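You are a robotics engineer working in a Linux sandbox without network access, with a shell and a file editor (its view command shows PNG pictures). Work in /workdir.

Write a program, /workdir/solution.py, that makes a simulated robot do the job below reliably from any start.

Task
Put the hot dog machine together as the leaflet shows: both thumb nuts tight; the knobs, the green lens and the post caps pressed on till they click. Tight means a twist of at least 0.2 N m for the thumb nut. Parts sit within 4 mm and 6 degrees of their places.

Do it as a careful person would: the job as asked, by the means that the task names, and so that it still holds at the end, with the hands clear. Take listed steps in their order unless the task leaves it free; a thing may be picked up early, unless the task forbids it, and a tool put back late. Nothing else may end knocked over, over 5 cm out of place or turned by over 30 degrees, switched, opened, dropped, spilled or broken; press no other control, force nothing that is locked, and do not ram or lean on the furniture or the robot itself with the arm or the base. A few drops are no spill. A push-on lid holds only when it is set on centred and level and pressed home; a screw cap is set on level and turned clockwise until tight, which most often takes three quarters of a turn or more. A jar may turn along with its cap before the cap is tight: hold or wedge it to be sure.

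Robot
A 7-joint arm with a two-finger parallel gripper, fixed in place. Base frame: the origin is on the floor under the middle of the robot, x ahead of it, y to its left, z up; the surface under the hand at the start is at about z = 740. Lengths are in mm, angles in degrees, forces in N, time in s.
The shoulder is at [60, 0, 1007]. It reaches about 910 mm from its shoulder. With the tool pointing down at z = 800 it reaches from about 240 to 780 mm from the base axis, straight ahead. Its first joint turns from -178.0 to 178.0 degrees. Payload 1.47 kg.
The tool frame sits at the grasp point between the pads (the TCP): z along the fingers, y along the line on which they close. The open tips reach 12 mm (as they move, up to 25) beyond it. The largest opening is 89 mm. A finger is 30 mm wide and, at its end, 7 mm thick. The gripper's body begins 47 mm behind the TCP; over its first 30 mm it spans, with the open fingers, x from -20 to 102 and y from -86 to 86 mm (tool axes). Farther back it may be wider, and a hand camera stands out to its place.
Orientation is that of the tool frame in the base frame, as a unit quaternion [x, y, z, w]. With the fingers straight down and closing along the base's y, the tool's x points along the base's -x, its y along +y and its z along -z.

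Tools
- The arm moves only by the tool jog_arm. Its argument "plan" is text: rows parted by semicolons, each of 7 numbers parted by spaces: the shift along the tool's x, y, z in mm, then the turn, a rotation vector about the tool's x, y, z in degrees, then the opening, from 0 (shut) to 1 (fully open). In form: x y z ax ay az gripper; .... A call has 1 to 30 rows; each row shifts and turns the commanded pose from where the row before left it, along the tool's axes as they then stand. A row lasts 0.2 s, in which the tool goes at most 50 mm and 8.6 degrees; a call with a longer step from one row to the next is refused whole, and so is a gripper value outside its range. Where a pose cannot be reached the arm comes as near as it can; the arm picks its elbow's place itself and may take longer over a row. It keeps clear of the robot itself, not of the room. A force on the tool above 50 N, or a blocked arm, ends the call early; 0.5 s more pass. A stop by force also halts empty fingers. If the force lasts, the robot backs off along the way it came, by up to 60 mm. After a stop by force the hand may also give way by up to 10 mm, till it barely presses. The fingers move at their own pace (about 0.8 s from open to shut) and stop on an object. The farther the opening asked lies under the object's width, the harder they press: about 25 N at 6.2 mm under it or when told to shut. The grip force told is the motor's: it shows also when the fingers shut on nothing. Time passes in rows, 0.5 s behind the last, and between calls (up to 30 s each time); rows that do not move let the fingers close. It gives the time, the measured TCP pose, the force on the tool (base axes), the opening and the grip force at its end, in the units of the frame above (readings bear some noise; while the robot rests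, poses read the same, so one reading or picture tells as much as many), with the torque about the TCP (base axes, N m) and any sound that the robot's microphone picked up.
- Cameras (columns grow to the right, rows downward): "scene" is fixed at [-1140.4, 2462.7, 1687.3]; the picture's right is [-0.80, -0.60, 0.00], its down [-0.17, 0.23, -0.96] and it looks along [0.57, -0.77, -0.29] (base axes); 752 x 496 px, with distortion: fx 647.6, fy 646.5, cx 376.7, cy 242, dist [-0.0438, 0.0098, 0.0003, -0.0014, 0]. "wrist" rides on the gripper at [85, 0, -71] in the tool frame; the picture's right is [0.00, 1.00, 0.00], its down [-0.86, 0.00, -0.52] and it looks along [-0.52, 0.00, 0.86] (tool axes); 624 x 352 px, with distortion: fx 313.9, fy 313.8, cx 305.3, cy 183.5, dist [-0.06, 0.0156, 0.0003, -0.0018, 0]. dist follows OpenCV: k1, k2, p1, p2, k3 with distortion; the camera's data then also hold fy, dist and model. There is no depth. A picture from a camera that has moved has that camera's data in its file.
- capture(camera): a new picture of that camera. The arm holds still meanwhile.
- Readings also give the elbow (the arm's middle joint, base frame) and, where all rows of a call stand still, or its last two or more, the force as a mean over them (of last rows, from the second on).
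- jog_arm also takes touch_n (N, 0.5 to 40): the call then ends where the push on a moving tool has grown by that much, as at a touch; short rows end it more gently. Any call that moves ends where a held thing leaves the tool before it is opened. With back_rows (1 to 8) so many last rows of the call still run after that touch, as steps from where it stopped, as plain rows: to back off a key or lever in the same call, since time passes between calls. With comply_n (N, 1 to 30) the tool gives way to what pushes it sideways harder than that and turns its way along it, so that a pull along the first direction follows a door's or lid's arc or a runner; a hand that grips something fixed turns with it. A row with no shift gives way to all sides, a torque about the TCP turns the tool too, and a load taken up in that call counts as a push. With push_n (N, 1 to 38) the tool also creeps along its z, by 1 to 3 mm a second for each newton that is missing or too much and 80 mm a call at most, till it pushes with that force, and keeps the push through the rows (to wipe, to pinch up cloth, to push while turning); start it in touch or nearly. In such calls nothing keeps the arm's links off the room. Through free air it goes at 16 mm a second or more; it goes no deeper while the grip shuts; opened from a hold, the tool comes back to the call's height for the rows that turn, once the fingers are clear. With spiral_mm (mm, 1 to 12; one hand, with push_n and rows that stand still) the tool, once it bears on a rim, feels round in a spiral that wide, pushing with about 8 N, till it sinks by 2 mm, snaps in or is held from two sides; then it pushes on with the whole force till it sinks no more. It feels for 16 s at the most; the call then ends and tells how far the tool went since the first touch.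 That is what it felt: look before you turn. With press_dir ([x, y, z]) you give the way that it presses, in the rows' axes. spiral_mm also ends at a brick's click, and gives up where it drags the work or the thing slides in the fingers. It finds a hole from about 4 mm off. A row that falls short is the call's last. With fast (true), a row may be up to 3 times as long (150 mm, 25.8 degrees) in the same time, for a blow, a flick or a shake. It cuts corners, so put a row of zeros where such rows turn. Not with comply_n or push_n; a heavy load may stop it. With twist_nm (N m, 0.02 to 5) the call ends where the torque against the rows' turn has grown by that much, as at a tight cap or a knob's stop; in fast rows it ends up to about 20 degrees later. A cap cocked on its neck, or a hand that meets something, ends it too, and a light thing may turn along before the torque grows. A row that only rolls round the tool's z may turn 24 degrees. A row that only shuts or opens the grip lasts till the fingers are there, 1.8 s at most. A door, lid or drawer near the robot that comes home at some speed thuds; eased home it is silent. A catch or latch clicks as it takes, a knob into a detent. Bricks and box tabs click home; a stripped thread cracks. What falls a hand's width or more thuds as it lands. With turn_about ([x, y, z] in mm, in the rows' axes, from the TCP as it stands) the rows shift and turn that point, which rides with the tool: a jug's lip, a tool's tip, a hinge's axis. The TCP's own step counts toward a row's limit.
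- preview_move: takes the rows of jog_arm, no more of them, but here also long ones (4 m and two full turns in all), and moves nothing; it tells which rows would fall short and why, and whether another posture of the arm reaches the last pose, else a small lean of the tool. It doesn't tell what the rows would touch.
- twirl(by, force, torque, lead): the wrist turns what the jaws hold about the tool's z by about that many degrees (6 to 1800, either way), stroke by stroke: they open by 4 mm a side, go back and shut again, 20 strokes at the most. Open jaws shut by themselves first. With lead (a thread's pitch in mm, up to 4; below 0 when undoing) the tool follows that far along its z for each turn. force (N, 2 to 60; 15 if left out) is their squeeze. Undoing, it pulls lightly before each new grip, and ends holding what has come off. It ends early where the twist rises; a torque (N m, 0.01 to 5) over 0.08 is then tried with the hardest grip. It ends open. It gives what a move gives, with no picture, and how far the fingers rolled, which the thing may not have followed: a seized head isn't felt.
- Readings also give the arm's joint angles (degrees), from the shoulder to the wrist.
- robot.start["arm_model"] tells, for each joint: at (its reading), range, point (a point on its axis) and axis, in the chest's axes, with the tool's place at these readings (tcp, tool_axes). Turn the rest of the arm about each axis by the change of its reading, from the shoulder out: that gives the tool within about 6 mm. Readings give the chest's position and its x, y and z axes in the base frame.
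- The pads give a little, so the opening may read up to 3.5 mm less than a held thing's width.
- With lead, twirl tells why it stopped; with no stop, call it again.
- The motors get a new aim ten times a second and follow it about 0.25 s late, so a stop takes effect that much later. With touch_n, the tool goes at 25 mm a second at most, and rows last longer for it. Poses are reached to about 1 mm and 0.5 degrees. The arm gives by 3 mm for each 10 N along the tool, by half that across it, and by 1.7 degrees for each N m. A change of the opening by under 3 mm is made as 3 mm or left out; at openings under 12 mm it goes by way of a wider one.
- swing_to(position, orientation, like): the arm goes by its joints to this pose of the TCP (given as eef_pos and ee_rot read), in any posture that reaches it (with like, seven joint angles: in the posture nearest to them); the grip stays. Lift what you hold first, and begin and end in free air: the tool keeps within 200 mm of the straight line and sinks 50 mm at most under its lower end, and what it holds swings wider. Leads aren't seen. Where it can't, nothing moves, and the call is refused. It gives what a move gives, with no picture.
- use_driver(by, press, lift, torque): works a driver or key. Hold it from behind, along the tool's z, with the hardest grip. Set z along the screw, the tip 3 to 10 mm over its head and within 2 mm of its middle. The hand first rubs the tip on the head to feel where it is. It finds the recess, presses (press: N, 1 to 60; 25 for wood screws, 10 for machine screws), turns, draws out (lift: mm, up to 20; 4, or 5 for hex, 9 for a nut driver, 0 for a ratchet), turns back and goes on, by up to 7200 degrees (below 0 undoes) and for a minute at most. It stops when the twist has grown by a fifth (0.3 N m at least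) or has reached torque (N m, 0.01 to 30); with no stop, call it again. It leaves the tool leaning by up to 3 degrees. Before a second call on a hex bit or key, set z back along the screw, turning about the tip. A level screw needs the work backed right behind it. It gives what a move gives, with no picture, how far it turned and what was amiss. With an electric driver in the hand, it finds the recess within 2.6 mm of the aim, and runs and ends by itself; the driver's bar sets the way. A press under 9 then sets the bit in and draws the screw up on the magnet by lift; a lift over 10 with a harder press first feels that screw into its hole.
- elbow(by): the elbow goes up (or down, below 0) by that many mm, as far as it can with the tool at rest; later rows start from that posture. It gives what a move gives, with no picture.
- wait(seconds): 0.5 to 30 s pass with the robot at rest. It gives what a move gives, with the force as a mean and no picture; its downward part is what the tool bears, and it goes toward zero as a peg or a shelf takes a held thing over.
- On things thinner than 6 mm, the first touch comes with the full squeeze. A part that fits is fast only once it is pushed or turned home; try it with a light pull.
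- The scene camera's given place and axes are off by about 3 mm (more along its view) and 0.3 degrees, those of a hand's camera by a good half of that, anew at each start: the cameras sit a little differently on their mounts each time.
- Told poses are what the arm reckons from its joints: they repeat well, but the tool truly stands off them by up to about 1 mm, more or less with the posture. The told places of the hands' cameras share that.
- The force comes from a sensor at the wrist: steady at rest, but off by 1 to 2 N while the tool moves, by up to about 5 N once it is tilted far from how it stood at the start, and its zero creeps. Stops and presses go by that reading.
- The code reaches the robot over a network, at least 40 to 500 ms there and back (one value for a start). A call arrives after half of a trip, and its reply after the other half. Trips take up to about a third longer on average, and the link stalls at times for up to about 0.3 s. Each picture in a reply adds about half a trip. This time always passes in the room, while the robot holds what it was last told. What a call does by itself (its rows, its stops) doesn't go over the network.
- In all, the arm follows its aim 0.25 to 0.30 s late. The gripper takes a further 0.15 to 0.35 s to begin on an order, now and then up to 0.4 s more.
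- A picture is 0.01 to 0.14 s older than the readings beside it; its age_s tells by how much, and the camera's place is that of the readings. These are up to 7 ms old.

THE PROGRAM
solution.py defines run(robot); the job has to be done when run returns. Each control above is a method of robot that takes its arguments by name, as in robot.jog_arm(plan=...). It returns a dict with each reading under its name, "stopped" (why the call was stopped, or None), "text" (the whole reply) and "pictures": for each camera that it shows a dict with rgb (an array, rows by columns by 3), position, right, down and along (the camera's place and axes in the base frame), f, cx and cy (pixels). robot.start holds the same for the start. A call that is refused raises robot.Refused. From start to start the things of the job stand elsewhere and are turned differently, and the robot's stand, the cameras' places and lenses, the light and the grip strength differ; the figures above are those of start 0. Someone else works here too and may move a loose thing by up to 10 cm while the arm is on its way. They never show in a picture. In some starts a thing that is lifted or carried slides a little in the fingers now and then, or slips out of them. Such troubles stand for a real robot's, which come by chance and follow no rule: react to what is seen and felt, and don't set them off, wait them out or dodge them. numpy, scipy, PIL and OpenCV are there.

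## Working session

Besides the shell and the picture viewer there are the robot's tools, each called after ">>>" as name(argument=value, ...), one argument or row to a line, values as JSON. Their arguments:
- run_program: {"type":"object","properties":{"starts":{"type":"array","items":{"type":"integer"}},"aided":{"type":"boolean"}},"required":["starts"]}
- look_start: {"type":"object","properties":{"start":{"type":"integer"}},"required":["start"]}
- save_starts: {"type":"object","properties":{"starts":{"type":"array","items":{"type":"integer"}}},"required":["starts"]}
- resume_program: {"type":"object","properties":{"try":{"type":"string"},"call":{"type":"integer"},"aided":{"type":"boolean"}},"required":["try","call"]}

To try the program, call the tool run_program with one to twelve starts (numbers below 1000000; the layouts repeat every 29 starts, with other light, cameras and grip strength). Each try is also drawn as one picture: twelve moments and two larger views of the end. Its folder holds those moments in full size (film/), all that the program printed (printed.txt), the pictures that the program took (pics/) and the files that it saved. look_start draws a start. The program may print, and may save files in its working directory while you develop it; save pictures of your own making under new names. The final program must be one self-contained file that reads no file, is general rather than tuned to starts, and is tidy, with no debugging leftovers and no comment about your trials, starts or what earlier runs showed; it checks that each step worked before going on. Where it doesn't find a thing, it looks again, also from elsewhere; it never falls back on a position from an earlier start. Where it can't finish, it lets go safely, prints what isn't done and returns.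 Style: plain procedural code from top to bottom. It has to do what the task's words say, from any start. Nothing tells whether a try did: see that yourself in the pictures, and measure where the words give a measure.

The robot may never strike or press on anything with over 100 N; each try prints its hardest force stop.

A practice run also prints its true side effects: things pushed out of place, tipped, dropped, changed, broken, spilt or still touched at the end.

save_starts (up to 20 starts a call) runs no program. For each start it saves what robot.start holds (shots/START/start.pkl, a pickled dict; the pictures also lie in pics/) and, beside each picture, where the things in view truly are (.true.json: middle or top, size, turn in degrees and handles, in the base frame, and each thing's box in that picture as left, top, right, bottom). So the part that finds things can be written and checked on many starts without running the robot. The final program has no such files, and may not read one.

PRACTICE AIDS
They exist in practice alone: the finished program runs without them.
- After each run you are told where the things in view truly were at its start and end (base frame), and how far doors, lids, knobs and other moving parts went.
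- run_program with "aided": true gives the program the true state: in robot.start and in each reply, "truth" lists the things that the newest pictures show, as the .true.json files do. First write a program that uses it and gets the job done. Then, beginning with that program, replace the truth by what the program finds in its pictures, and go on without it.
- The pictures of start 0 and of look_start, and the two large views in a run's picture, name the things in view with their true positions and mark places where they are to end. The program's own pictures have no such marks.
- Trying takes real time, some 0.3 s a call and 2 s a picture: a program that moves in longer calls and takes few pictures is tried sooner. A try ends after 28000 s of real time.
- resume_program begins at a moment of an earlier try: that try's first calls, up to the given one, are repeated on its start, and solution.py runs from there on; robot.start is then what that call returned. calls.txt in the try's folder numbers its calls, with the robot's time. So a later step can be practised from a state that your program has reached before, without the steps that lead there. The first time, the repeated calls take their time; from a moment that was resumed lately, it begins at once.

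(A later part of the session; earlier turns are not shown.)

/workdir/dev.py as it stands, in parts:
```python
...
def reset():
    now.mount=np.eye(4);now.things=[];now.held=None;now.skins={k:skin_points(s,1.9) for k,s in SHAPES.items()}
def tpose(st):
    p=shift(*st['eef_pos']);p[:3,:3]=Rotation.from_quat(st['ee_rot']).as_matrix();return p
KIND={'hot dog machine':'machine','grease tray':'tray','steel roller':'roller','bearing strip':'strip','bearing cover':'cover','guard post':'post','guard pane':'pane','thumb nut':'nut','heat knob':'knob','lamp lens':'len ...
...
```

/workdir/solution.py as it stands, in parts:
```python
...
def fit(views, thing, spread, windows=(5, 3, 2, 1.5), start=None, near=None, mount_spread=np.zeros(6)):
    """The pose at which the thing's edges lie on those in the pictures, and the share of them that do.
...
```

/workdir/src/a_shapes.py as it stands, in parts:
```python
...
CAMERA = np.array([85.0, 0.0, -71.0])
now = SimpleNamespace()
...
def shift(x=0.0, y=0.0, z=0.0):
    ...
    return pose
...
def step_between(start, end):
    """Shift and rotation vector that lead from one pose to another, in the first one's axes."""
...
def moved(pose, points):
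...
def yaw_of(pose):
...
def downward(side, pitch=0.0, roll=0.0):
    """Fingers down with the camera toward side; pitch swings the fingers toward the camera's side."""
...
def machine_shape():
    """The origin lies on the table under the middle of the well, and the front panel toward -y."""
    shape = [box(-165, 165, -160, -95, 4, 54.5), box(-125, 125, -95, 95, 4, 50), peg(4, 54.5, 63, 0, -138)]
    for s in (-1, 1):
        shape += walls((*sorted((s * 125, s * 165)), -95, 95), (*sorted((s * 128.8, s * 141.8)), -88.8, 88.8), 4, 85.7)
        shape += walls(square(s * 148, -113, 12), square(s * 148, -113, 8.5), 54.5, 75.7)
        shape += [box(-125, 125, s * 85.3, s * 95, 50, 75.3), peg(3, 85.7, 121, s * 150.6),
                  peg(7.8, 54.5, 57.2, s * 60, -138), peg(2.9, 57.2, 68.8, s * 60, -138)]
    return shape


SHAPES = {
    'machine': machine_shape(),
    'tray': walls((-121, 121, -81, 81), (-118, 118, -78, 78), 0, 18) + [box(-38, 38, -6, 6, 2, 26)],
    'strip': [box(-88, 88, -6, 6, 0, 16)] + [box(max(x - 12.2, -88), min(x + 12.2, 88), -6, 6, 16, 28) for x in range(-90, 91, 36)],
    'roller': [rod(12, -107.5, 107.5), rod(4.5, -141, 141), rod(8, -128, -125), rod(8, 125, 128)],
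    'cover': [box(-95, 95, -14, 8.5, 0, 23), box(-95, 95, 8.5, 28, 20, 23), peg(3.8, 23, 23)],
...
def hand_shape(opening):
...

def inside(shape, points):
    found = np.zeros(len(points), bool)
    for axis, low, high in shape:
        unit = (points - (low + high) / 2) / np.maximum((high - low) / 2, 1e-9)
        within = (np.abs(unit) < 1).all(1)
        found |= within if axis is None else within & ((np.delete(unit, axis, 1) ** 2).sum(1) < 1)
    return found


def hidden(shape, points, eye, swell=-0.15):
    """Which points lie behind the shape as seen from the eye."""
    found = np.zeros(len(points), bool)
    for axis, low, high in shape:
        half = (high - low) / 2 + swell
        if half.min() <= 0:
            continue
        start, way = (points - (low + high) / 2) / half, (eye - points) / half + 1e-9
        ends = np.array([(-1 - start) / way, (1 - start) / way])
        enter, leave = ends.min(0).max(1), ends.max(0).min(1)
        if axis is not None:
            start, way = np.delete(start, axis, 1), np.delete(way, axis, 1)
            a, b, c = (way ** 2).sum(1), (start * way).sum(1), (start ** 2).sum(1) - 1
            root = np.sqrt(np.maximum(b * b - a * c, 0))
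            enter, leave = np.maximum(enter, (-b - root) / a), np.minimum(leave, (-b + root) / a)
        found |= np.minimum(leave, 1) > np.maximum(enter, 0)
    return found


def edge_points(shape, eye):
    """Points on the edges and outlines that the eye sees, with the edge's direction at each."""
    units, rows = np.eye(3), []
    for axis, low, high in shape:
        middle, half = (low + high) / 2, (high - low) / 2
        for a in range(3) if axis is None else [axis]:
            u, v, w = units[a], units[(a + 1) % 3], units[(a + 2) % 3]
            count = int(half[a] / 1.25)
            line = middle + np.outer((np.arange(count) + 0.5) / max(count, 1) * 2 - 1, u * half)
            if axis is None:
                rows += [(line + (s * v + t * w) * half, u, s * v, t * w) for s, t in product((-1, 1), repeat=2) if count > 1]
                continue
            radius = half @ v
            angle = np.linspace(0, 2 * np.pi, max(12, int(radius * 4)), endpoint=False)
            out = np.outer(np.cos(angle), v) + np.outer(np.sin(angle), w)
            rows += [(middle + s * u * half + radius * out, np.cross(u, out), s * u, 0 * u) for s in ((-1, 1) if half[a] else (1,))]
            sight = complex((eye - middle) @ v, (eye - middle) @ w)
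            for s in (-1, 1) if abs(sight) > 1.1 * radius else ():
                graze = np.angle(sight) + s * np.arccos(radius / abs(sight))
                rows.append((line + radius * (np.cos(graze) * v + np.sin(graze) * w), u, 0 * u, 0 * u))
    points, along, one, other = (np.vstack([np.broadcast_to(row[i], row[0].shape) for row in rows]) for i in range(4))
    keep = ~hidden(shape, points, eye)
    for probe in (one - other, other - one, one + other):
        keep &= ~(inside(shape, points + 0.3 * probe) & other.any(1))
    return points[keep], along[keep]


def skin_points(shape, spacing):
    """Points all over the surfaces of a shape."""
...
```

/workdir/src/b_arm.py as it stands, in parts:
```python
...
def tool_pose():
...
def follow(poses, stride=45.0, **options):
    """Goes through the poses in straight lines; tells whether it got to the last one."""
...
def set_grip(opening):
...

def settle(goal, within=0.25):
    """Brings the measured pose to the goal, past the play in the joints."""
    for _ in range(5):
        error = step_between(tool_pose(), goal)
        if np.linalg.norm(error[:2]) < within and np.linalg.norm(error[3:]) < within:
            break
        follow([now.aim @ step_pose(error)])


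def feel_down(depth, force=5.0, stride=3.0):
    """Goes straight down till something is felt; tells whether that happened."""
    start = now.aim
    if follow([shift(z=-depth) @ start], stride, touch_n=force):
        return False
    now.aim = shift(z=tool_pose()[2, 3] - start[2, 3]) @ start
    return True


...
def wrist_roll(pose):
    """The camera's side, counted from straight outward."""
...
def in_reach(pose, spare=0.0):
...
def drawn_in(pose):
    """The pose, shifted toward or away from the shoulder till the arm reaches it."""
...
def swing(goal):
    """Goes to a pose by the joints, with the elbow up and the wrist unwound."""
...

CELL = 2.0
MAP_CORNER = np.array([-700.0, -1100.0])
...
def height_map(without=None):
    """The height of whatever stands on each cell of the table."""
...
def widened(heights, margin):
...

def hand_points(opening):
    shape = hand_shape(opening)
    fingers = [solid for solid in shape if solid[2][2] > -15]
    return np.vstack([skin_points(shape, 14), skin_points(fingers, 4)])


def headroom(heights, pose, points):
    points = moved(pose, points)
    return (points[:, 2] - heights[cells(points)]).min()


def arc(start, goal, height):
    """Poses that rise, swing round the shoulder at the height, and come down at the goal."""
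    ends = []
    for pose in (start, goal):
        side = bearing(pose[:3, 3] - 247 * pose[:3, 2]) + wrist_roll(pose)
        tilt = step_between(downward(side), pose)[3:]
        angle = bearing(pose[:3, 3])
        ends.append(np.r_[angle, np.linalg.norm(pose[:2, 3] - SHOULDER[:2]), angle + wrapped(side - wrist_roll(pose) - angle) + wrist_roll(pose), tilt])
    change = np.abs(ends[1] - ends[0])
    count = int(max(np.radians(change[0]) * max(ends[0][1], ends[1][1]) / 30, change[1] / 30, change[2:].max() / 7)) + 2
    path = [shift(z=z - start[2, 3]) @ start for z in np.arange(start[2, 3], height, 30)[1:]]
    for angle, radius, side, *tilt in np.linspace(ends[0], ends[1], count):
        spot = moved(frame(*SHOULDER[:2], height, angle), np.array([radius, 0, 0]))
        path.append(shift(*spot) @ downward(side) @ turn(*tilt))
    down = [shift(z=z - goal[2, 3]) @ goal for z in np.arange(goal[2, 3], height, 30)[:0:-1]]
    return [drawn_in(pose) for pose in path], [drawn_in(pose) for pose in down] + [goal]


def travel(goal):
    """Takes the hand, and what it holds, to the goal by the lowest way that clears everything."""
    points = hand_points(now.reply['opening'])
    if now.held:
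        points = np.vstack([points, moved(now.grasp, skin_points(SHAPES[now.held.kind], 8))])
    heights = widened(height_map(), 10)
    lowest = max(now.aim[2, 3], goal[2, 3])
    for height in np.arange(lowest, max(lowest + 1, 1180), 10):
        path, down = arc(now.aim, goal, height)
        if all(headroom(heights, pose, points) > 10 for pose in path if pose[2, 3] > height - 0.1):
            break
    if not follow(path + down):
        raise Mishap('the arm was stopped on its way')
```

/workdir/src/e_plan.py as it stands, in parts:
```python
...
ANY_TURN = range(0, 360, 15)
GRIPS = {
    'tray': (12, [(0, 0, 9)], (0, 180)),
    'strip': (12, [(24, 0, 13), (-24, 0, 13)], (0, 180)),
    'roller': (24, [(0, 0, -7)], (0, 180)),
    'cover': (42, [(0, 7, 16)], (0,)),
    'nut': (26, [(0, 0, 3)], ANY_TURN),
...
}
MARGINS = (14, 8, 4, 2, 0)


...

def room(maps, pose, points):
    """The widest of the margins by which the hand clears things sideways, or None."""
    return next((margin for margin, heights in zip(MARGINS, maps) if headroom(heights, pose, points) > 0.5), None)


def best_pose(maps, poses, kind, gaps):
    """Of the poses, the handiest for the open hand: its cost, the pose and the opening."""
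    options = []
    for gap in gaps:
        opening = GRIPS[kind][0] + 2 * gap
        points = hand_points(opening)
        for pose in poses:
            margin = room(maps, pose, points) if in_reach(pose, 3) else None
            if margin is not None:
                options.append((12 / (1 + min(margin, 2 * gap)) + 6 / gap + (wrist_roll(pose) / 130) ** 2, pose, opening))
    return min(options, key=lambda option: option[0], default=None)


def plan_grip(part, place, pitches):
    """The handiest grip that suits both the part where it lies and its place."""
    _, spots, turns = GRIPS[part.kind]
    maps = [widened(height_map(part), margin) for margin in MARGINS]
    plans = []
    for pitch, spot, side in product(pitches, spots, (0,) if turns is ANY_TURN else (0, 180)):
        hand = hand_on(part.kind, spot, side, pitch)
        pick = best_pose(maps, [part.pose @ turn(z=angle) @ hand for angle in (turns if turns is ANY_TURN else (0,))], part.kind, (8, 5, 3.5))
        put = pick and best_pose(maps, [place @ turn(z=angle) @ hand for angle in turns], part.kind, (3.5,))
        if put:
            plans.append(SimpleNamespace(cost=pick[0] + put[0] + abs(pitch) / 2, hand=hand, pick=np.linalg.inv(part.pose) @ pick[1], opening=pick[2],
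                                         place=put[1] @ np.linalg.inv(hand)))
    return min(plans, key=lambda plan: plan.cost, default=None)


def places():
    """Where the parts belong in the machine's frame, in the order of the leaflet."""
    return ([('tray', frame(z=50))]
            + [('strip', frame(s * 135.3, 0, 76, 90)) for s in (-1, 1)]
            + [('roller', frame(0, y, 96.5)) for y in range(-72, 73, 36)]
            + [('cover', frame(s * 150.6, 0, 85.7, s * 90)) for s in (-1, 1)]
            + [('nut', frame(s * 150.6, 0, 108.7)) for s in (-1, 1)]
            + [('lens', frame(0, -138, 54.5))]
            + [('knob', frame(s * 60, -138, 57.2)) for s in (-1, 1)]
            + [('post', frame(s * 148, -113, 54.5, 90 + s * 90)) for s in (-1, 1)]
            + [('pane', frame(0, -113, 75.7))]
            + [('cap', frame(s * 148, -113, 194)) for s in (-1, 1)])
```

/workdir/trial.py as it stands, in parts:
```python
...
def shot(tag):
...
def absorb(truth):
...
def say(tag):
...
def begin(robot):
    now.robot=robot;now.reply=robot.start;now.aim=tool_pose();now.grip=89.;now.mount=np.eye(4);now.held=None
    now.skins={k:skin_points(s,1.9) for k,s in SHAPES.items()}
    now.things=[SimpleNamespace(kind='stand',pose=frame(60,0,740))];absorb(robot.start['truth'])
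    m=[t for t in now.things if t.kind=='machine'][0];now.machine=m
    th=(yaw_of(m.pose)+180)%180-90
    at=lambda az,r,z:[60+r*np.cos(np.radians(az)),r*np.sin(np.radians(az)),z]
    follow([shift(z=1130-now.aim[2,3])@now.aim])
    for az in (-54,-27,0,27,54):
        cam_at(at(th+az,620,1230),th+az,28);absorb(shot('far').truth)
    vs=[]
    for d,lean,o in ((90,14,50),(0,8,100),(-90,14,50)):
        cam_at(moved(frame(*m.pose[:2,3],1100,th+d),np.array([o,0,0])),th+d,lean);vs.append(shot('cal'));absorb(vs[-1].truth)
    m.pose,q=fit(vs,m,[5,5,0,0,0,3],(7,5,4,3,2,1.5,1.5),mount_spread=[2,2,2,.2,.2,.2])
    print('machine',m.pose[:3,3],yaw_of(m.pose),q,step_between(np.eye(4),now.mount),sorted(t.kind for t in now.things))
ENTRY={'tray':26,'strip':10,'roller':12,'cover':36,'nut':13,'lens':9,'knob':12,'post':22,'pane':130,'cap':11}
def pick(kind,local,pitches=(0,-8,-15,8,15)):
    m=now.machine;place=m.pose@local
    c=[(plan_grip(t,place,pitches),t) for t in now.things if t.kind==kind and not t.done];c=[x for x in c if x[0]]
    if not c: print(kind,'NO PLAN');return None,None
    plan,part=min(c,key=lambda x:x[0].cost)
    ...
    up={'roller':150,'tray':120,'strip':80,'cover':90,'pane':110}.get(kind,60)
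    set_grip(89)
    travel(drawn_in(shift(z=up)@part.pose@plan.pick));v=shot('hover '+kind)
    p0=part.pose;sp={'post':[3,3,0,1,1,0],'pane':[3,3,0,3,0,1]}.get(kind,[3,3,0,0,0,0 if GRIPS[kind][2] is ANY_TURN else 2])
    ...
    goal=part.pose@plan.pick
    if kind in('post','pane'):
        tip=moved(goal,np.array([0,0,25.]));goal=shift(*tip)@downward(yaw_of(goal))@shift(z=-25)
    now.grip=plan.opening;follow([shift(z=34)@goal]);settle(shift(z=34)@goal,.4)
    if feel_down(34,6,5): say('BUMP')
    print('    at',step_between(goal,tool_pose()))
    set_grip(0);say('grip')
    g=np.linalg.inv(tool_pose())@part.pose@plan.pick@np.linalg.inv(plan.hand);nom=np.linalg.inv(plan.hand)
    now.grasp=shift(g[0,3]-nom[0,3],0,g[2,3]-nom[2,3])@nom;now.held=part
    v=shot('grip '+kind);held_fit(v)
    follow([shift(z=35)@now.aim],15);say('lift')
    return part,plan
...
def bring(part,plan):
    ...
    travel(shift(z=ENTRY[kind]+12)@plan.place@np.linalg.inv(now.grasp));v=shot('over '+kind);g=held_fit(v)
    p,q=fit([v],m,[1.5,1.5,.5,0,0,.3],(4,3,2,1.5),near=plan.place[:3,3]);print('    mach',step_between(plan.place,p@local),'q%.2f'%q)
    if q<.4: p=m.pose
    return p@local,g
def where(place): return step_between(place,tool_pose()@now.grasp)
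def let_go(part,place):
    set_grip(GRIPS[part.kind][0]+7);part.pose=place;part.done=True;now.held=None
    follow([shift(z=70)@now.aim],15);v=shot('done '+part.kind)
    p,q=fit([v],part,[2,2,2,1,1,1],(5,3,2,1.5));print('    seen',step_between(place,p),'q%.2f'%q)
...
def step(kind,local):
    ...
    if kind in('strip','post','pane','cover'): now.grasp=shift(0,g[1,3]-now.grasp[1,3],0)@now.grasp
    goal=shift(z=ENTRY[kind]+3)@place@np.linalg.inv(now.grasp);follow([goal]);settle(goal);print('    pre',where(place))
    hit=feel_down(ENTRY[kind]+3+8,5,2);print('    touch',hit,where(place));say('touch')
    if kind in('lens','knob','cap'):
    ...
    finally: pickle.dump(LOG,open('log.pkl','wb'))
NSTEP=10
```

View /workdir/tmp/a.png

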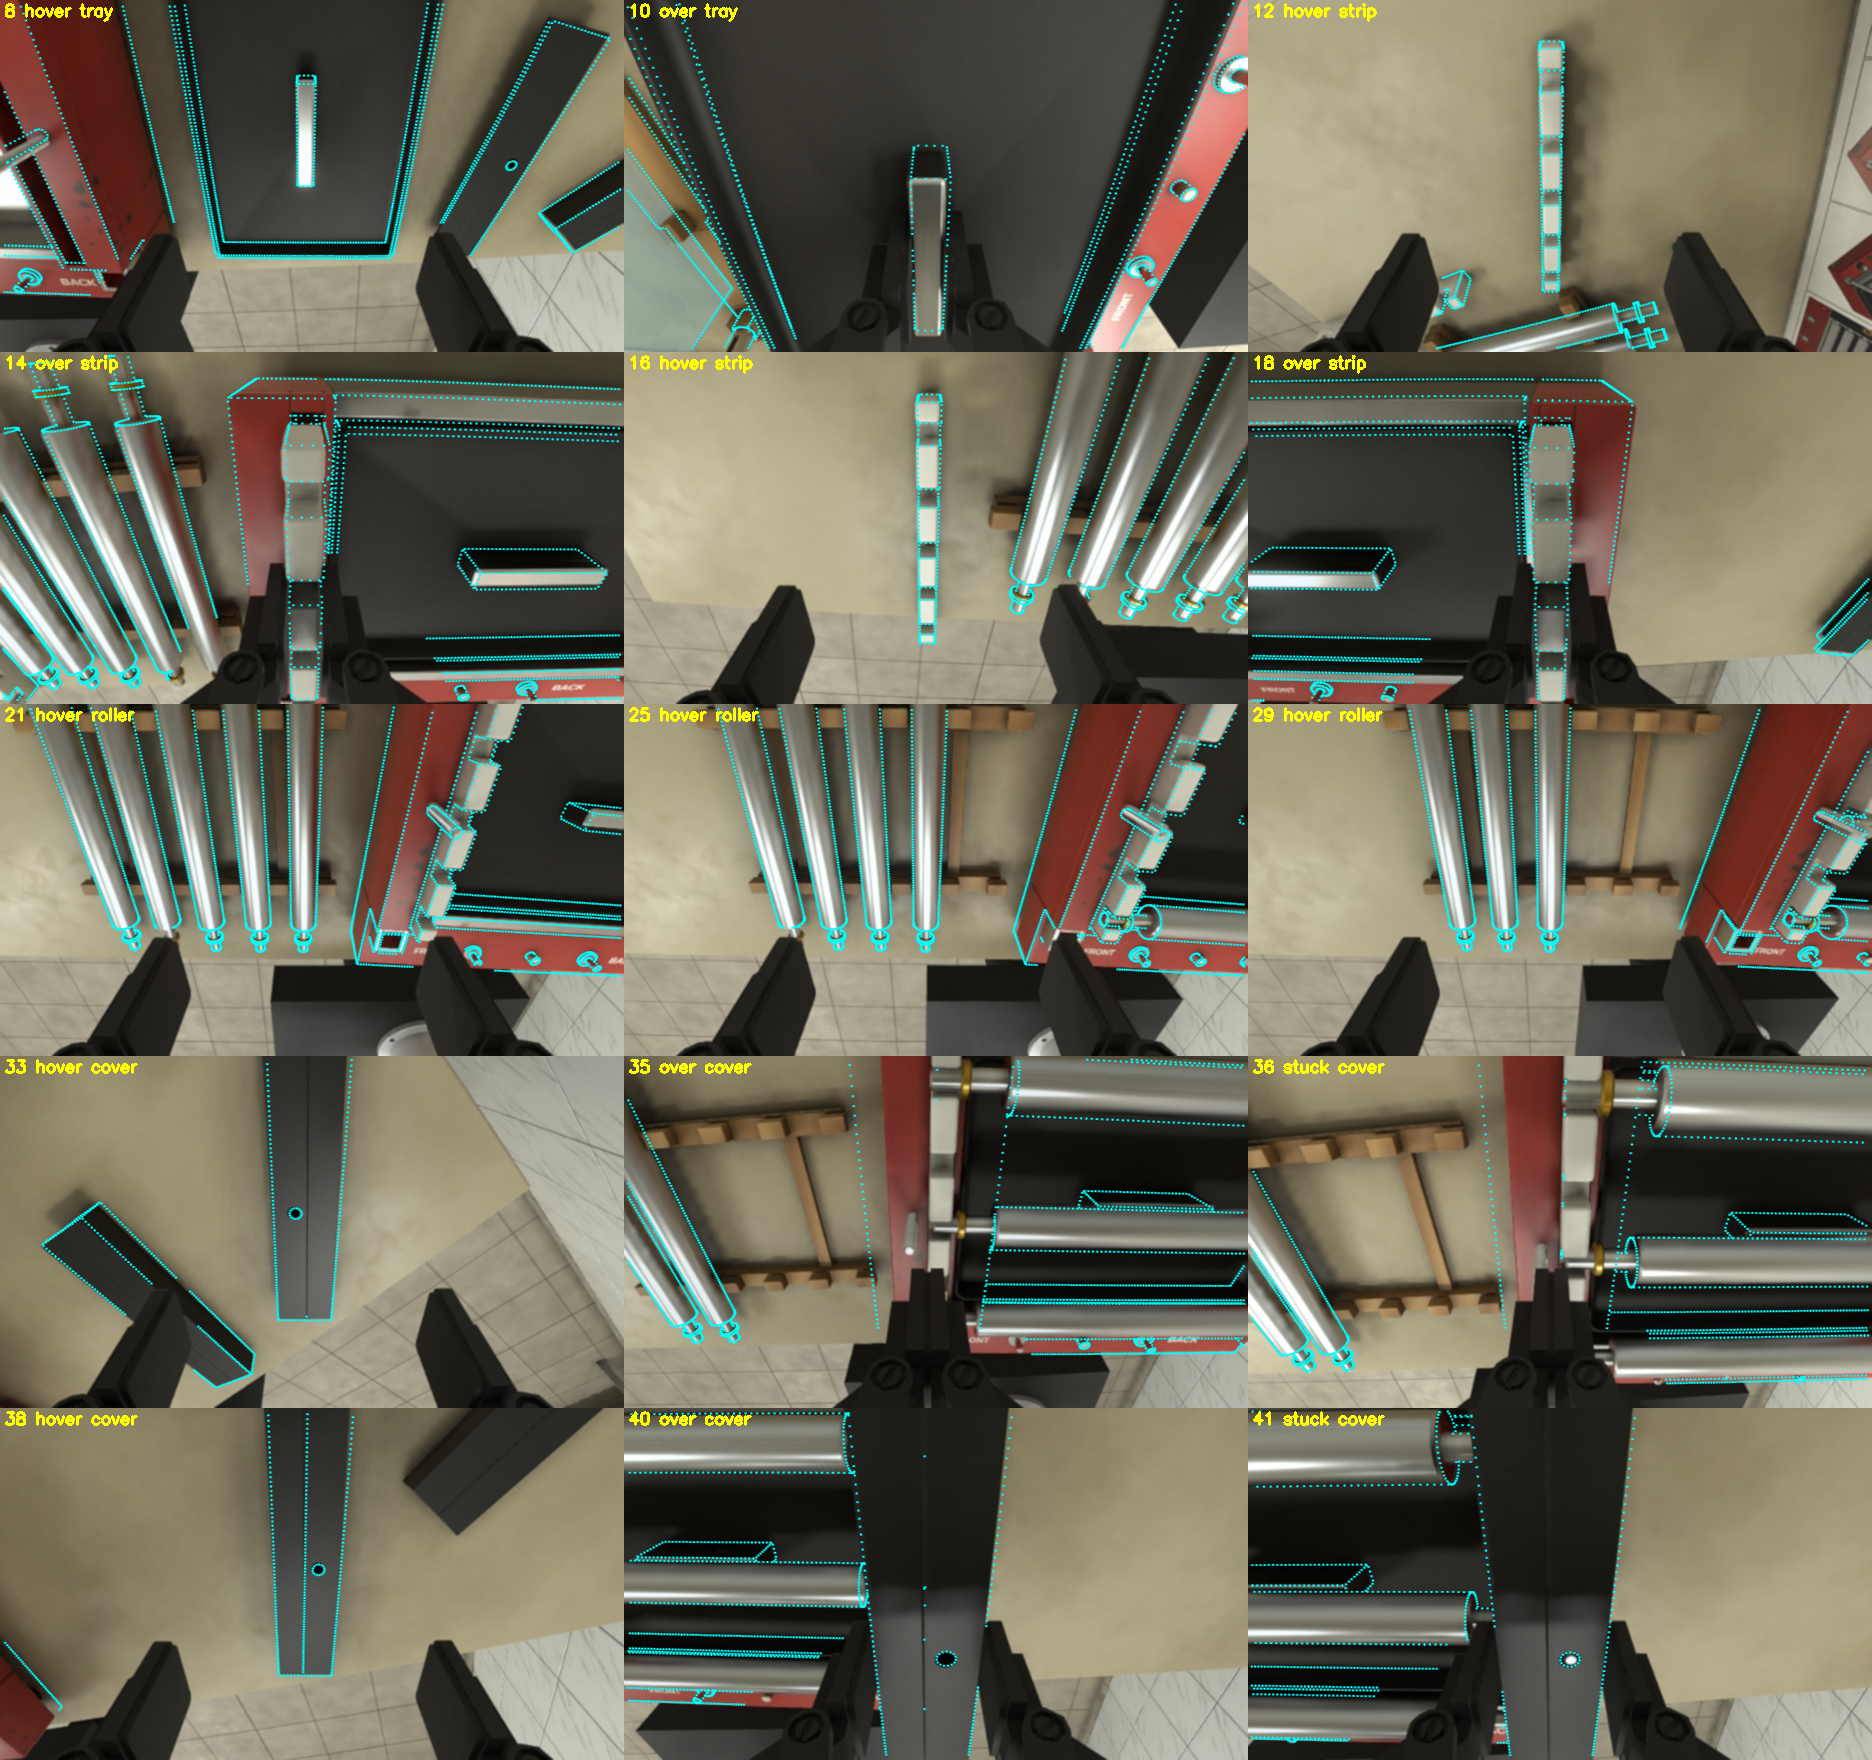

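```bash
cd /workdir && python - <<'E'
import re
s=open('src/a_shapes.py').read()
a=s.index('def inside(');b=s.index('def hidden(')
s=s[:a]+'''def distance_to(shape, points):
    """How far each point is from the shape; below zero inside it."""
    nearest = np.full(len(points), np.inf)
    for axis, low, high in shape:
        half, offset = (high - low) / 2, np.abs(points - (low + high) / 2).T
        if axis is None:
            over = offset - half[:, None]
        else:
            over = np.array([offset[axis] - half[axis], np.hypot(offset[axis - 1], offset[axis - 2]) - half[axis - 1]])
        nearest = np.minimum(nearest, np.sqrt((np.maximum(over, 0) ** 2).sum(0)) + np.minimum(over.max(0), 0))
    return nearest


'''+s[b:]
s=s.replace("~(inside(shape, points + 0.3 * probe) & other.any(1))","(distance_to(shape, points + 0.3 * probe) > 0) | ~other.any(1)")
s=s.replace('85.7','85.2').replace('54.5','54.2').replace('75.7','75.3').replace('50, 75.3','50, 75').replace('57.2','57').replace('68.8','68.5').replace('121, s','120.6, s').replace('54.2, 63','54.2, 62.6')
open('src/a_shapes.py','w').write(s)
s=open('src/b_arm.py').read()
a=s.index('def settle(');b=s.index('def feel_down(');s=s[:a]+s[b:]
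a=s.index('CELL = 2.0');b=s.index('def arc(')
s=s[:a]+'''def hand_points(opening):
    shape = hand_shape(opening)
    fingers = [solid for solid in shape if solid[2][2] > -5]
    return np.vstack([skin_points(shape, 13), skin_points(fingers, 5)])


def clearance(pose, points, without=None, enough=15.0):
    """How near points that ride on the pose come to the things around."""
    points, nearest = moved(pose, points), enough
    for thing in now.things:
        if thing is not without and thing is not now.held:
            shape, local = SHAPES[thing.kind], moved(np.linalg.inv(thing.pose), points)
            low, high = np.min([solid[1] for solid in shape], 0), np.max([solid[2] for solid in shape], 0)
            local = local[((local > low - nearest) & (local < high + nearest)).all(1)]
            if len(local):
                nearest = min(nearest, distance_to(shape, local).min())
    return nearest


'''+s[b:]
s=s.replace('''    heights = widened(height_map(), 10)
''','').replace("all(headroom(heights, pose, points) > 10 for","all(clearance(pose, points) > 12 for")
open('src/b_arm.py','w').write(s)
s=open('src/e_plan.py').read()
a=s.index('def room(');b=s.index('def plan_grip(')
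s=s[:a]+'''def best_pose(poses, part, gaps):
    """Of the poses, the handiest for the hand opened round the part: its cost, the pose and the opening."""
    options = []
    for gap in gaps:
        opening = GRIPS[part.kind][0] + 2 * gap
        points = hand_points(opening)
        for pose in poses:
            room = clearance(pose, points, part) if in_reach(pose, 3) else 0
            if room > 0.5:
                options.append((12 / (1 + room) + 10 / gap + (wrist_roll(pose) / 130) ** 2, pose, opening))
    return min(options, key=lambda option: option[0], default=None)


'''+s[b:]
s=s.replace("MARGINS = (14, 8, 4, 2, 0)\n","").replace("    maps = [widened(height_map(part), margin) for margin in MARGINS]\n","").replace("best_pose(maps, ","best_pose(").replace("part.kind, (8, 5, 3.5)","part, (8, 5, 3.5)").replace("part.kind, (3.5,)","part, (3,)")
s=s.replace("0, 76, 90","0, 75, 90").replace("96.5","95").replace("85.7","85").replace("108.7","108").replace("54.5","54").replace("57.2","57").replace("75.7","75")
s=s.replace("    for pitch, spot, side in product(pitches, spots, (0,) if turns is ANY_TURN else (0, 180)):\n","    for pitch, spot, side in product(pitches, spots, (0,) if turns is ANY_TURN else (0, 180)):\n        if any(plan.cost < 4 + abs(pitch) / 2 for plan in plans):\n            break\n")
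open('src/e_plan.py','w').write(s)
s=open('dev.py').read().replace(";now.skins={k:skin_points(s,1.9) for k,s in SHAPES.items()}","");open('dev.py','w').write(s)
s=open('trial.py').read()
s=s.replace("    now.skins={k:skin_points(s,1.9) for k,s in SHAPES.items()}\n","")
s=s.replace("    m.pose,q=fit(vs,m,","""    for x,y,side,pitch in ((-150,-60,180,0),(-190,0,th+165-yaw_of(m.pose),14),(-150,-20,th-yaw_of(m.pose),14),(150,-20,th-yaw_of(m.pose),14),(190,-60,0,14)):
        R=downward(yaw_of(m.pose)+side,pitch);P=shift(*(moved(m.pose,np.array([x,y,250.]))-R[:3,:3]@CAMERA))@R
        if in_reach(P) and clearance(P,hand_points(89))>10: travel(P);vs.append(shot('low'))
    m.pose,q=fit(vs,m,""")
s=s.replace("    travel(drawn_in(shift(z=up)@part.pose@plan.pick));v=shot('hover '+kind)","""    if kind not in ('tray','pane','cap'):
        P=shift(z=ENTRY[kind]+55)@plan.place@plan.hand;travel(P);v=shot('place '+kind)
        p,q=fit([v],m,[1.5,1.5,.5,0,0,.3],(4,3,2,1.5),near=plan.place[:3,3]);print('    local',step_between(plan.place,p@np.linalg.inv(m.pose)@plan.place),'q%.2f'%q)
    P=drawn_in(shift(z=up)@part.pose@plan.pick);travel(P);swing(P);v=shot('hover '+kind)""")
s=s.replace("settle(shift(z=34)@goal,.4)","").replace("settle(goal);","")
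s=s.replace("    set_grip(0);say('grip')\n","""    set_grip(0);say('grip')
    if abs(now.reply['opening']-GRIPS[kind][0])>3:
        print('    MISSED');set_grip(plan.opening);follow([drawn_in(shift(z=200)@now.aim)]);now.things.remove(part);absorb([t for t in shot('missed').truth if KIND.get(t['name'])==kind]);return pick(kind,local)
""")
s=s.replace("    if q<.4: p=m.pose\n    return p@local,g","    return plan.place,g")
s=s.replace("    p,q=fit([v],m,[1.5,1.5,.5,0,0,.3],(4,3,2,1.5),near=plan.place[:3,3]);print('    mach',step_between(plan.place,p@local),'q%.2f'%q)\n","")
s=s.replace("NSTEP=10","NSTEP=20").replace("follow([goal]);print('    pre',where(place))","follow([goal])").replace("    print('    at',step_between(goal,tool_pose()))\n","")
s=s.replace("part.pose=place;part.done=True;now.held=None\n","part.pose=place;part.done=True;now.held=None;say('let go')\n").replace("    follow([shift(z=35)@now.aim],15);say('lift')","    follow([shift(z=35)@now.aim],15)").replace(";say('touch')","")
open('trial.py','w').write(s)
E
cat src/[a-y]_*.py trial.py > solution.py; python -c "import solution"
```

```text
(no output)
```

>>> run_program(
  starts=[2,1],
  aided=true,
)

```text
start 2: the program crashed; ended at 381 s after 219 calls; force stops 0; side effects: none; picture: runs/012_start2/film.png
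truly, at the start (base frame, mm): hot dog machine middle [400.0, -52.0, 800.0], turned -94.0 degrees; grease tray middle [388.0, -334.0, 753.0], turned 177.0 degrees; steel roller middle [416.0, 349.0, 764.0], turned 0.0 degrees; steel roller middle [416.0, 307.0, 764.0], turned 0.0 degrees; steel roller middle [416.0, 263.0, 764.0], turned 0.0 degrees; steel roller middle [416.0, 217.0, 764.0], turned 0.0 degrees; steel roller middle [416.0, 173.0, 764.0], turned 0.0 degrees; bearing strip middle [325.0, 419.0, 754.0], turned -86.0 degrees; bearing cover middle [361.0, -482.0, 751.0], turned -105.0 degrees; guard post middle [609.0, 111.0, 823.0], turned 98.0 degrees; bearing strip middle [520.0, 489.0, 754.0], turned 157.0 degrees; bearing cover middle [345.0, -631.0, 751.0], turned 44.0 degrees; guard post middle [664.0, -259.0, 823.0], turned -82.0 degrees; guard pane middle [639.0, -73.0, 804.0], turned -82.0 degrees; heat knob middle [590.0, -395.0, 750.0], turned 20.0 degrees; post cap middle [689.0, -415.0, 748.0], turned -14.0 degrees
truly, at the end (base frame, mm): hot dog machine middle [400.0, -52.0, 800.0], turned -94.0 degrees; grease tray middle [433.0, -52.0, 803.0], turned 85.0 degrees; steel roller middle [504.0, -60.0, 835.0], turned -94.0 degrees; steel roller middle [467.0, -57.0, 835.0], turned -94.0 degrees; steel roller middle [396.0, -50.0, 835.0], turned -94.0 degrees; steel roller middle [360.0, -48.0, 835.0], turned -95.0 degrees; steel roller middle [431.0, -53.0, 835.0], turned -94.0 degrees; bearing strip middle [421.0, -189.0, 829.0], turned -94.0 degrees; bearing cover middle [416.0, -387.0, 751.0], turned 92.0 degrees; guard post middle [609.0, 111.0, 823.0], turned 98.0 degrees; bearing cover middle [445.0, 89.0, 836.0], turned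 86.0 degrees; guard post middle [664.0, -259.0, 823.0], turned -82.0 degrees; guard pane middle [639.0, -73.0, 804.0], turned -82.0 degrees; guard rest middle [636.0, -74.0, 753.0], turned -82.0 degrees
  0.09 -0.08] q0.84
== roller cost 9.9 open 40 roll -44 -87 tilt 0
    local [-0.12  0.05  0.21  0.    0.    0.04] q0.94
    look [ 1.47  0.26  0.    0.    0.   -0.24] q0.85
    grip t281 F [-0.1, -0.3, -0.1] open 23.6 stop  {}
    held [ 0.    0.57  1.43 -0.    0.09 -0.16] q0.94
    held [-0.15  0.23 -2.64 -0.    2.82 -0.44] q0.74
    touch True [ 0.1  -0.37  7.6  -0.24 -0.09 -0.05]
    pushed [ 2.4  -0.04 -0.5   0.89 -0.05 -0.78]
    push t299 F [0.1, -1.6, -3.0] open 23.6 stop stopped in row 8: it sank and bears again, or is h {'the tool went since the first touch': [-0.5, -2.1, -1.7]}
    let go t300 F [4.5, -0.8, -3.6] open 30.0 stop  {}
    seen [ 0.61 -0.04  1.44 -0.   -0.3  -0.04] q0.89
== cover cost 8.6 open 58 roll 20 -18 tilt 0
    local [-0.48  0.12  0.2   0.    0.   -0.05] q0.91
    look [-0.69 -0.83  0.    0.    0.    0.32] q0.83
    grip t323 F [0.3, -0.2, 0.7] open 42.0 stop  {}
    held [ 1.03 -1.23 -0.12  0.03 -0.04 -0.03] q0.95
    held [ 0.29 -0.4  -0.5  -0.04 -0.06  0.1 ] q0.84
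    touch True [-0.58 -0.17  0.02 -0.12  0.11  0.05]
    let go t341 F [0.0, -0.1, -0.4] open 49.2 stop  {}
    seen [-0.74 -0.02 -0.69  0.09 -0.14  0.1 ] q0.93
== cover cost 8.7 open 58 roll 43 24 tilt 0
    local [ 0.29 -0.09  0.22  0.    0.    0.05] q0.67
    look [0.97 0.38 0.   0.   0.   0.51] q1.00
    grip t357 F [-0.1, -0.3, 0.0] open 0.0 stop  {}
    MISSED
== cover cost 8.7 open 58 roll 40 24 tilt 0
    local [-0.04 -0.01  0.27  0.    0.    0.02] q0.75
    look [0.38 0.98 0.   0.   0.   0.17] q1.00
    grip t376 F [-0.2, 0.3, -0.4] open 42.0 stop  {}
    held [-0.26  0.82 -0.12 -0.12  0.41 -0.13] q0.96
Traceback (most recent call last):
  File "solution.py", line 633, in run
    for kind,local in places()[:NSTEP]: step(kind,local)
                                        ~~~~^^^^^^^^^^^^
  File "solution.py", line 616, in step
    place,g=bring(part,plan)
            ~~~~~^^^^^^^^^^^
  File "solution.py", line 603, in bring
    travel(shift(z=ENTRY[kind]+12)@plan.place@np.linalg.inv(now.grasp));v=shot('over '+kind);g=held_fit(v)
    ~~~~~~^^^^^^^^^^^^^^^^^^^^^^^^^^^^^^^^^^^^^^^^^^^^^^^^^^^^^^^^^^^^^
  File "solution.py", line 352, in travel
    raise Mishap('the arm was stopped on its way')
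<run_path>.Mishap: the arm was stopped on its way

start 1: the program ran to its end; ended at 783 s after 311 calls; force stops 0; side effects: none; picture: runs/012_start1/film.png
truly, at the start (base frame, mm): hot dog machine middle [408.0, -46.0, 800.0], turned 94.0 degrees; grease tray middle [399.0, -339.0, 753.0], turned 1.0 degrees; steel roller middle [397.0, 368.0, 764.0], turned 1.0 degrees; steel roller middle [397.0, 326.0, 764.0], turned 1.0 degrees; steel roller middle [398.0, 282.0, 764.0], turned 1.0 degrees; steel roller middle [398.0, 236.0, 764.0], turned 1.0 degrees; steel roller middle [399.0, 192.0, 764.0], turned 1.0 degrees; bearing strip middle [350.0, 424.0, 754.0], turned -89.0 degrees; bearing cover middle [416.0, -474.0, 751.0], turned -88.0 degrees; guard post middle [591.0, 142.0, 823.0], turned 91.0 degrees; bearing strip middle [434.0, 519.0, 754.0], turned 132.0 degrees; bearing cover middle [376.0, -535.0, 751.0], turned -90.0 degrees; guard post middle [595.0, -232.0, 823.0], turned -89.0 degrees; guard pane middle [595.0, -45.0, 804.0], turned -89.0 degrees; thumb nut middle [556.0, -447.0, 747.0], turned 153.0 degrees; heat knob middle [695.0, -106.0, 750.0], turned 62.0 degrees
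truly, at the end (base frame, mm): hot dog machine middle [408.0, -46.0, 800.0], turned 94.0 degrees; grease tray middle [377.0, -47.0, 803.0], turned -85.0 degrees; steel roller middle [304.0, -54.0, 835.0], turned -86.0 degrees; steel roller middle [341.0, -51.0, 835.0], turned -86.0 degrees; steel roller middle [377.0, -48.0, 835.0], turned -86.0 degrees; steel roller middle [413.0, -46.0, 835.0], turned -86.0 degrees; steel roller middle [449.0, -43.0, 835.0], turned -86.0 degrees; bearing strip middle [366.0, 86.0, 829.0], turned -86.0 degrees; bearing cover middle [388.0, -192.0, 836.0], turned -86.0 degrees; guard post middle [504.0, -188.0, 870.0], turned 94.0 degrees; bearing cover middle [364.0, 95.0, 836.0], turned 94.0 degrees; guard post middle [479.0, 108.0, 870.0], turned -86.0 degrees; guard pane middle [434.0, -42.0, 875.0], turned -85.0 degrees; thumb nut middle [388.0, -199.0, 855.0], turned 145.0 degrees; heat knob middle [518.0, -98.0, 807.0], turned 64.0 degrees; post cap middle [402.0, -605.0, 748.0], turned -165.0 degrees
08 -0.  ] q0.86
nut NO PLAN
lens NO PLAN
== knob cost 6.8 open 50 roll -4 1 tilt 0
    local [ 0.28 -0.3   0.34  0.    0.    0.06] q0.69
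    look [0.69 0.12 0.   0.   0.   0.  ] q0.57
    grip t650 F [-0.3, 0.0, 0.2] open 32.8 stop  {}
    held [-0.28  0.37 -0.21 -0.08 -0.24 -0.  ] q0.51
    held [-1.01  0.01 -0.65 -0.07  0.03 -0.  ] q0.57
    touch True [-0.31 -0.47  4.2  -0.11 -0.01 -0.19]
    pushed [-0.25 -0.51 -0.6   0.25 -1.47 -0.07]
    push t666 F [0.2, -0.1, -0.9] open 32.8 stop stopped in row 8: it sank and bears again, or is h {'the tool went since the first touch': [-0.9, 0.0, -1.9], 'heard': 'snap'}
    let go t668 F [-0.1, 0.3, -0.1] open 41.1 stop  {}
    seen [-0.91 -0.29 -0.27  0.08  0.21 -0.  ] q0.56
knob NO PLAN
== post cost 7.0 open 34 roll -104 -63 tilt 0
    local [-0.24  0.16 -0.04  0.    0.   -0.05] q0.76
    look [-0.56 -1.22  0.   -0.03  0.47 -0.  ] q0.88
    grip t689 F [-0.5, 0.3, 0.5] open 17.7 stop  {}
    held [ 1.77  0.11 -0.08  0.45  0.06  0.  ] q0.78
    held [ 0.9  -1.24  2.   -0.29 -1.09  0.06] q0.78
    touch True [-0.68 -0.15  1.1   0.16 -0.01 -0.06]
    let go t702 F [-0.2, 0.1, 0.0] open 24.8 stop  {}
    seen [ 0.87  0.45  0.2   0.13 -0.21 -0.02] q0.94
== post cost 6.9 open 34 roll -66 -100 tilt 0
    local [ 0.06 -0.01 -0.21  0.    0.   -0.08] q0.93
    look [ 0.48  0.78  0.    0.01 -0.41  0.  ] q0.83
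    grip t723 F [-0.3, -0.1, 0.1] open 17.7 stop  {}
    held [-1.32  0.38  0.   -0.32  0.08  0.02] q0.76
    held [-1.25 -0.43 -0.62 -0.32  0.08 -0.12] q0.92
    touch True [ 0.68 -0.11 18.9  -0.08  0.08 -0.06]
    pushed [-0.73 -1.33  0.74 -1.2   0.45  0.1 ]
    push t736 F [-0.7, 0.2, 0.4] open 17.7 stop stopped in row 8: it sank and bears again, or is h {'the tool went since the first touch': [1.6, -0.1, -18.0]}
    let go t738 F [-0.1, 0.0, 0.2] open 24.8 stop  {}
    seen [-0.57 -0.43 -0.63 -0.16 -0.03  0.08] q0.78
== pane cost 6.9 open 20 roll -84 -80 tilt 0
    look [ 0.04  0.26  0.   -0.07  0.   -0.39] q0.74
    grip t753 F [-0.9, 0.0, 0.1] open 4.1 stop  {}
    held [-0.01  0.58 -0.77 -0.29  0.31  0.09] q1.00
    held [-0.    0.49  0.81 -0.24 -0.21 -0.07] q1.00
    touch True [ -0.35   0.07 130.    -0.15   0.33   0.1 ]
    pushed [  0.    -0.89 129.61   0.41   0.23  -0.71]
    push t778 F [-0.2, 0.1, 6.1] open 4.1 stop  {'the tool went since the first touch': [-2.3, -0.5, 0.0]}
    let go t780 F [-0.3, -0.1, 0.3] open 10.9 stop  {}
    seen [ 0.03 -2.19  0.03 -0.02  0.01  0.84] q0.67
cap NO PLAN
cap NO PLAN
```

```bash
cd /workdir; cut -c1-330 runs/012_start2/printed.txt | grep -v "let go"
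```

```text
machine [433.33 -53.54 740.  ] -94.41098143334196 0.8358853553199843 [ 0.43  0.59 -2.27 -0.22  0.19  0.2 ] ['cap', 'cover', 'cover', 'holder', 'knob', 'knob', 'lens', 'machine', 'nut', 'pane', 'post', 'post', 'roller', 'roller', 'roller', 'roller', 'roller', 'stand', 'strip', 'strip', 'tray']
== tray cost 7.1 open 28 roll 43 -86 tilt 0
    look [-1.97  0.04  0.    0.    0.   -0.13] q0.55
    grip t62 F [-0.6, 0.7, 1.2] open 12.0 stop  {}
    held [ 0.87  0.08  0.34 -0.58 -0.37 -0.19] q0.36
    held [ 0.69 -0.51 -0.22  0.26 -0.1  -0.02] q0.40
    touch True [-0.19  0.25  0.1  -0.    0.   -0.21]
    seen [ 1.45 -0.16 -0.91  1.05 -0.47  0.02] q0.45
== strip cost 8.6 open 28 roll 20 -15 tilt 0
    local [ 0.07 -0.06 -0.03  0.    0.   -0.11] q0.78
    look [-0.93  0.19  0.    0.    0.    0.21] q0.95
    grip t95 F [0.2, 0.0, 0.0] open 12.0 stop  {}
    held [ 0.67  0.36 -0.11 -0.66 -0.52 -0.03] q0.80
    held [ 0.91 -0.88 -0.04 -0.38 -0.38 -0.07] q0.72
    touch True [-0.34 -0.45  0.14 -0.12  0.11  0.05]
    seen [ 0.78  0.12 -0.63  0.16 -0.22 -0.04] q0.98
== strip cost 8.7 open 28 roll -52 22 tilt 0
    local [-0.46 -0.09 -0.22  0.    0.    0.  ] q0.66
    look [ 0.61  0.37  0.    0.    0.   -0.25] q0.80
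    grip t126 F [-0.1, 0.1, -0.3] open 12.0 stop  {}
    held [-0.65  0.67 -0.09 -0.1   0.5  -0.18] q0.80
    held [-0.08  0.54 -2.11 -0.1  -1.97 -0.01] q0.78
    touch True [-0.14 -0.36  6.15  0.   -0.   -0.06]
    pushed [ 0.36 -0.83  0.89 -0.05  1.26  0.28]
    push t156 F [-5.6, 2.1, 11.7] open 12.0 stop  {'the tool went since the first touch': [0.8, -0.6, -0.7]}
    seen [ 0.19 -0.87  0.47 -0.21  0.2  -0.02] q0.90
== roller cost 8.2 open 40 roll -31 -85 tilt 0
    local [-0.23 -0.04 -0.31  0.    0.    0.04] q0.92
    look [1.11 0.6  0.   0.   0.   0.13] q0.72
    grip t175 F [-0.3, -0.3, -0.1] open 23.6 stop  {}
    held [ 0.    0.69  1.64 -0.    0.03 -0.1 ] q0.95
    held [-0.04  0.36 -0.83 -0.    1.17 -0.15] q0.75
    touch True [-0.14  0.44  0.1  -0.08 -0.08 -0.05]
    seen [-1.15 -0.3  -1.55 -0.    0.75 -0.23] q0.68
== roller cost 11.3 open 40 roll -36 -86 tilt 0
    local [ 0.    0.04 -0.22  0.    0.   -0.01] q0.91
    look [ 1.08 -1.31  0.    0.    0.   -0.85] q0.67
    grip t201 F [-0.8, 0.9, 0.2] open 23.6 stop  {}
    held [ 0.01  0.95  1.42  0.    0.09 -0.08] q0.95
    held [ 0.01  0.52  1.07  0.    0.07 -0.  ] q0.88
    touch True [ 0.01 -0.07  0.2   0.16  0.01  0.2 ]
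    seen [-1.56 -0.53 -0.68  0.    0.15  0.27] q0.71
== roller cost 11.5 open 40 roll -26 -86 tilt 0
    local [ 0.12 -0.01  0.04  0.    0.   -0.01] q0.90
    look [ 1.09 -0.37  0.    0.    0.   -0.02] q0.76
    BUMP t226 F [-0.2, 0.8, 1.0] open 40.0 stop stopped in row 7: the force on the tool changed by {}
    grip t228 F [0.2, -0.3, 0.0] open 23.6 stop  {}
    held [ 0.    0.52  1.22 -0.   -0.    0.01] q0.92
    held [ 0.    0.59  0.39 -0.    0.51 -0.02] q0.93
    touch True [-0.15  0.2   0.1  -0.16 -0.17  0.11]
    seen [-1.83 -0.56 -2.53  0.    1.26 -0.3 ] q0.71
== roller cost 11.9 open 34 roll -41 -87 tilt 0
    local [ 0.32 -0.02 -0.05  0.    0.    0.03] q0.92
    look [ 0.95 -1.42  0.    0.    0.   -0.89] q0.64
    grip t254 F [-0.4, -0.2, 0.0] open 23.6 stop  {}
    held [0.   0.74 1.47 0.   0.03 0.04] q0.94
    held [ 0.    0.22  0.45 -0.    0.11  0.1 ] q0.93
    touch True [ 0.08  0.17  0.2  -0.01  0.16  0.11]
    seen [-1.64 -0.07 -0.34 -0.    0.09 -0.08] q0.84
== roller cost 9.9 open 40 roll -44 -87 tilt 0
    local [-0.12  0.05  0.21  0.    0.    0.04] q0.94
    look [ 1.47  0.26  0.    0.    0.   -0.24] q0.85
    grip t281 F [-0.1, -0.3, -0.1] open 23.6 stop  {}
    held [ 0.    0.57  1.43 -0.    0.09 -0.16] q0.94
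    held [-0.15  0.23 -2.64 -0.    2.82 -0.44] q0.74
    touch True [ 0.1  -0.37  7.6  -0.24 -0.09 -0.05]
    pushed [ 2.4  -0.04 -0.5   0.89 -0.05 -0.78]
    push t299 F [0.1, -1.6, -3.0] open 23.6 stop stopped in row 8: it sank and bears again, or is h {'the tool went since the first touch': [-0.5, -2.1, -1.7]}
    seen [ 0.61 -0.04  1.44 -0.   -0.3  -0.04] q0.89
== cover cost 8.6 open 58 roll 20 -18 tilt 0
    local [-0.48  0.12  0.2   0.    0.   -0.05] q0.91
    look [-0.69 -0.83  0.    0.    0.    0.32] q0.83
    grip t323 F [0.3, -0.2, 0.7] open 42.0 stop  {}
    held [ 1.03 -1.23 -0.12  0.03 -0.04 -0.03] q0.95
    held [ 0.29 -0.4  -0.5  -0.04 -0.06  0.1 ] q0.84
    touch True [-0.58 -0.17  0.02 -0.12  0.11  0.05]
    seen [-0.74 -0.02 -0.69  0.09 -0.14  0.1 ] q0.93
== cover cost 8.7 open 58 roll 43 24 tilt 0
    local [ 0.29 -0.09  0.22  0.    0.    0.05] q0.67
    look [0.97 0.38 0.   0.   0.   0.51] q1.00
    grip t357 F [-0.1, -0.3, 0.0] open 0.0 stop  {}
    MISSED
== cover cost 8.7 open 58 roll 40 24 tilt 0
    local [-0.04 -0.01  0.27  0.    0.    0.02] q0.75
    look [0.38 0.98 0.   0.   0.   0.17] q1.00
    grip t376 F [-0.2, 0.3, -0.4] open 42.0 stop  {}
    held [-0.26  0.82 -0.12 -0.12  0.41 -0.13] q0.96
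Traceback (most recent call last):
  File "solution.py", line 633, in run
    for kind,local in places()[:NSTEP]: step(kind,local)
                                        ~~~~^^^^^^^^^^^^
  File "solution.py", line 616, in step
    place,g=bring(part,plan)
            ~~~~~^^^^^^^^^^^
  File "solution.py", line 603, in bring
    travel(shift(z=ENTRY[kind]+12)@plan.place@np.linalg.inv(now.grasp));v=shot('over '+kind);g=held_fit(v)
    ~~~~~~^^^^^^^^^^^^^^^^^^^^^^^^^^^^^^^^^^^^^^^^^^^^^^^^^^^^^^^^^^^^^
  File "solution.py", line 352, in travel
    raise Mishap('the arm was stopped on its way')
<run_path>.Mishap: the arm was stopped on its way
```

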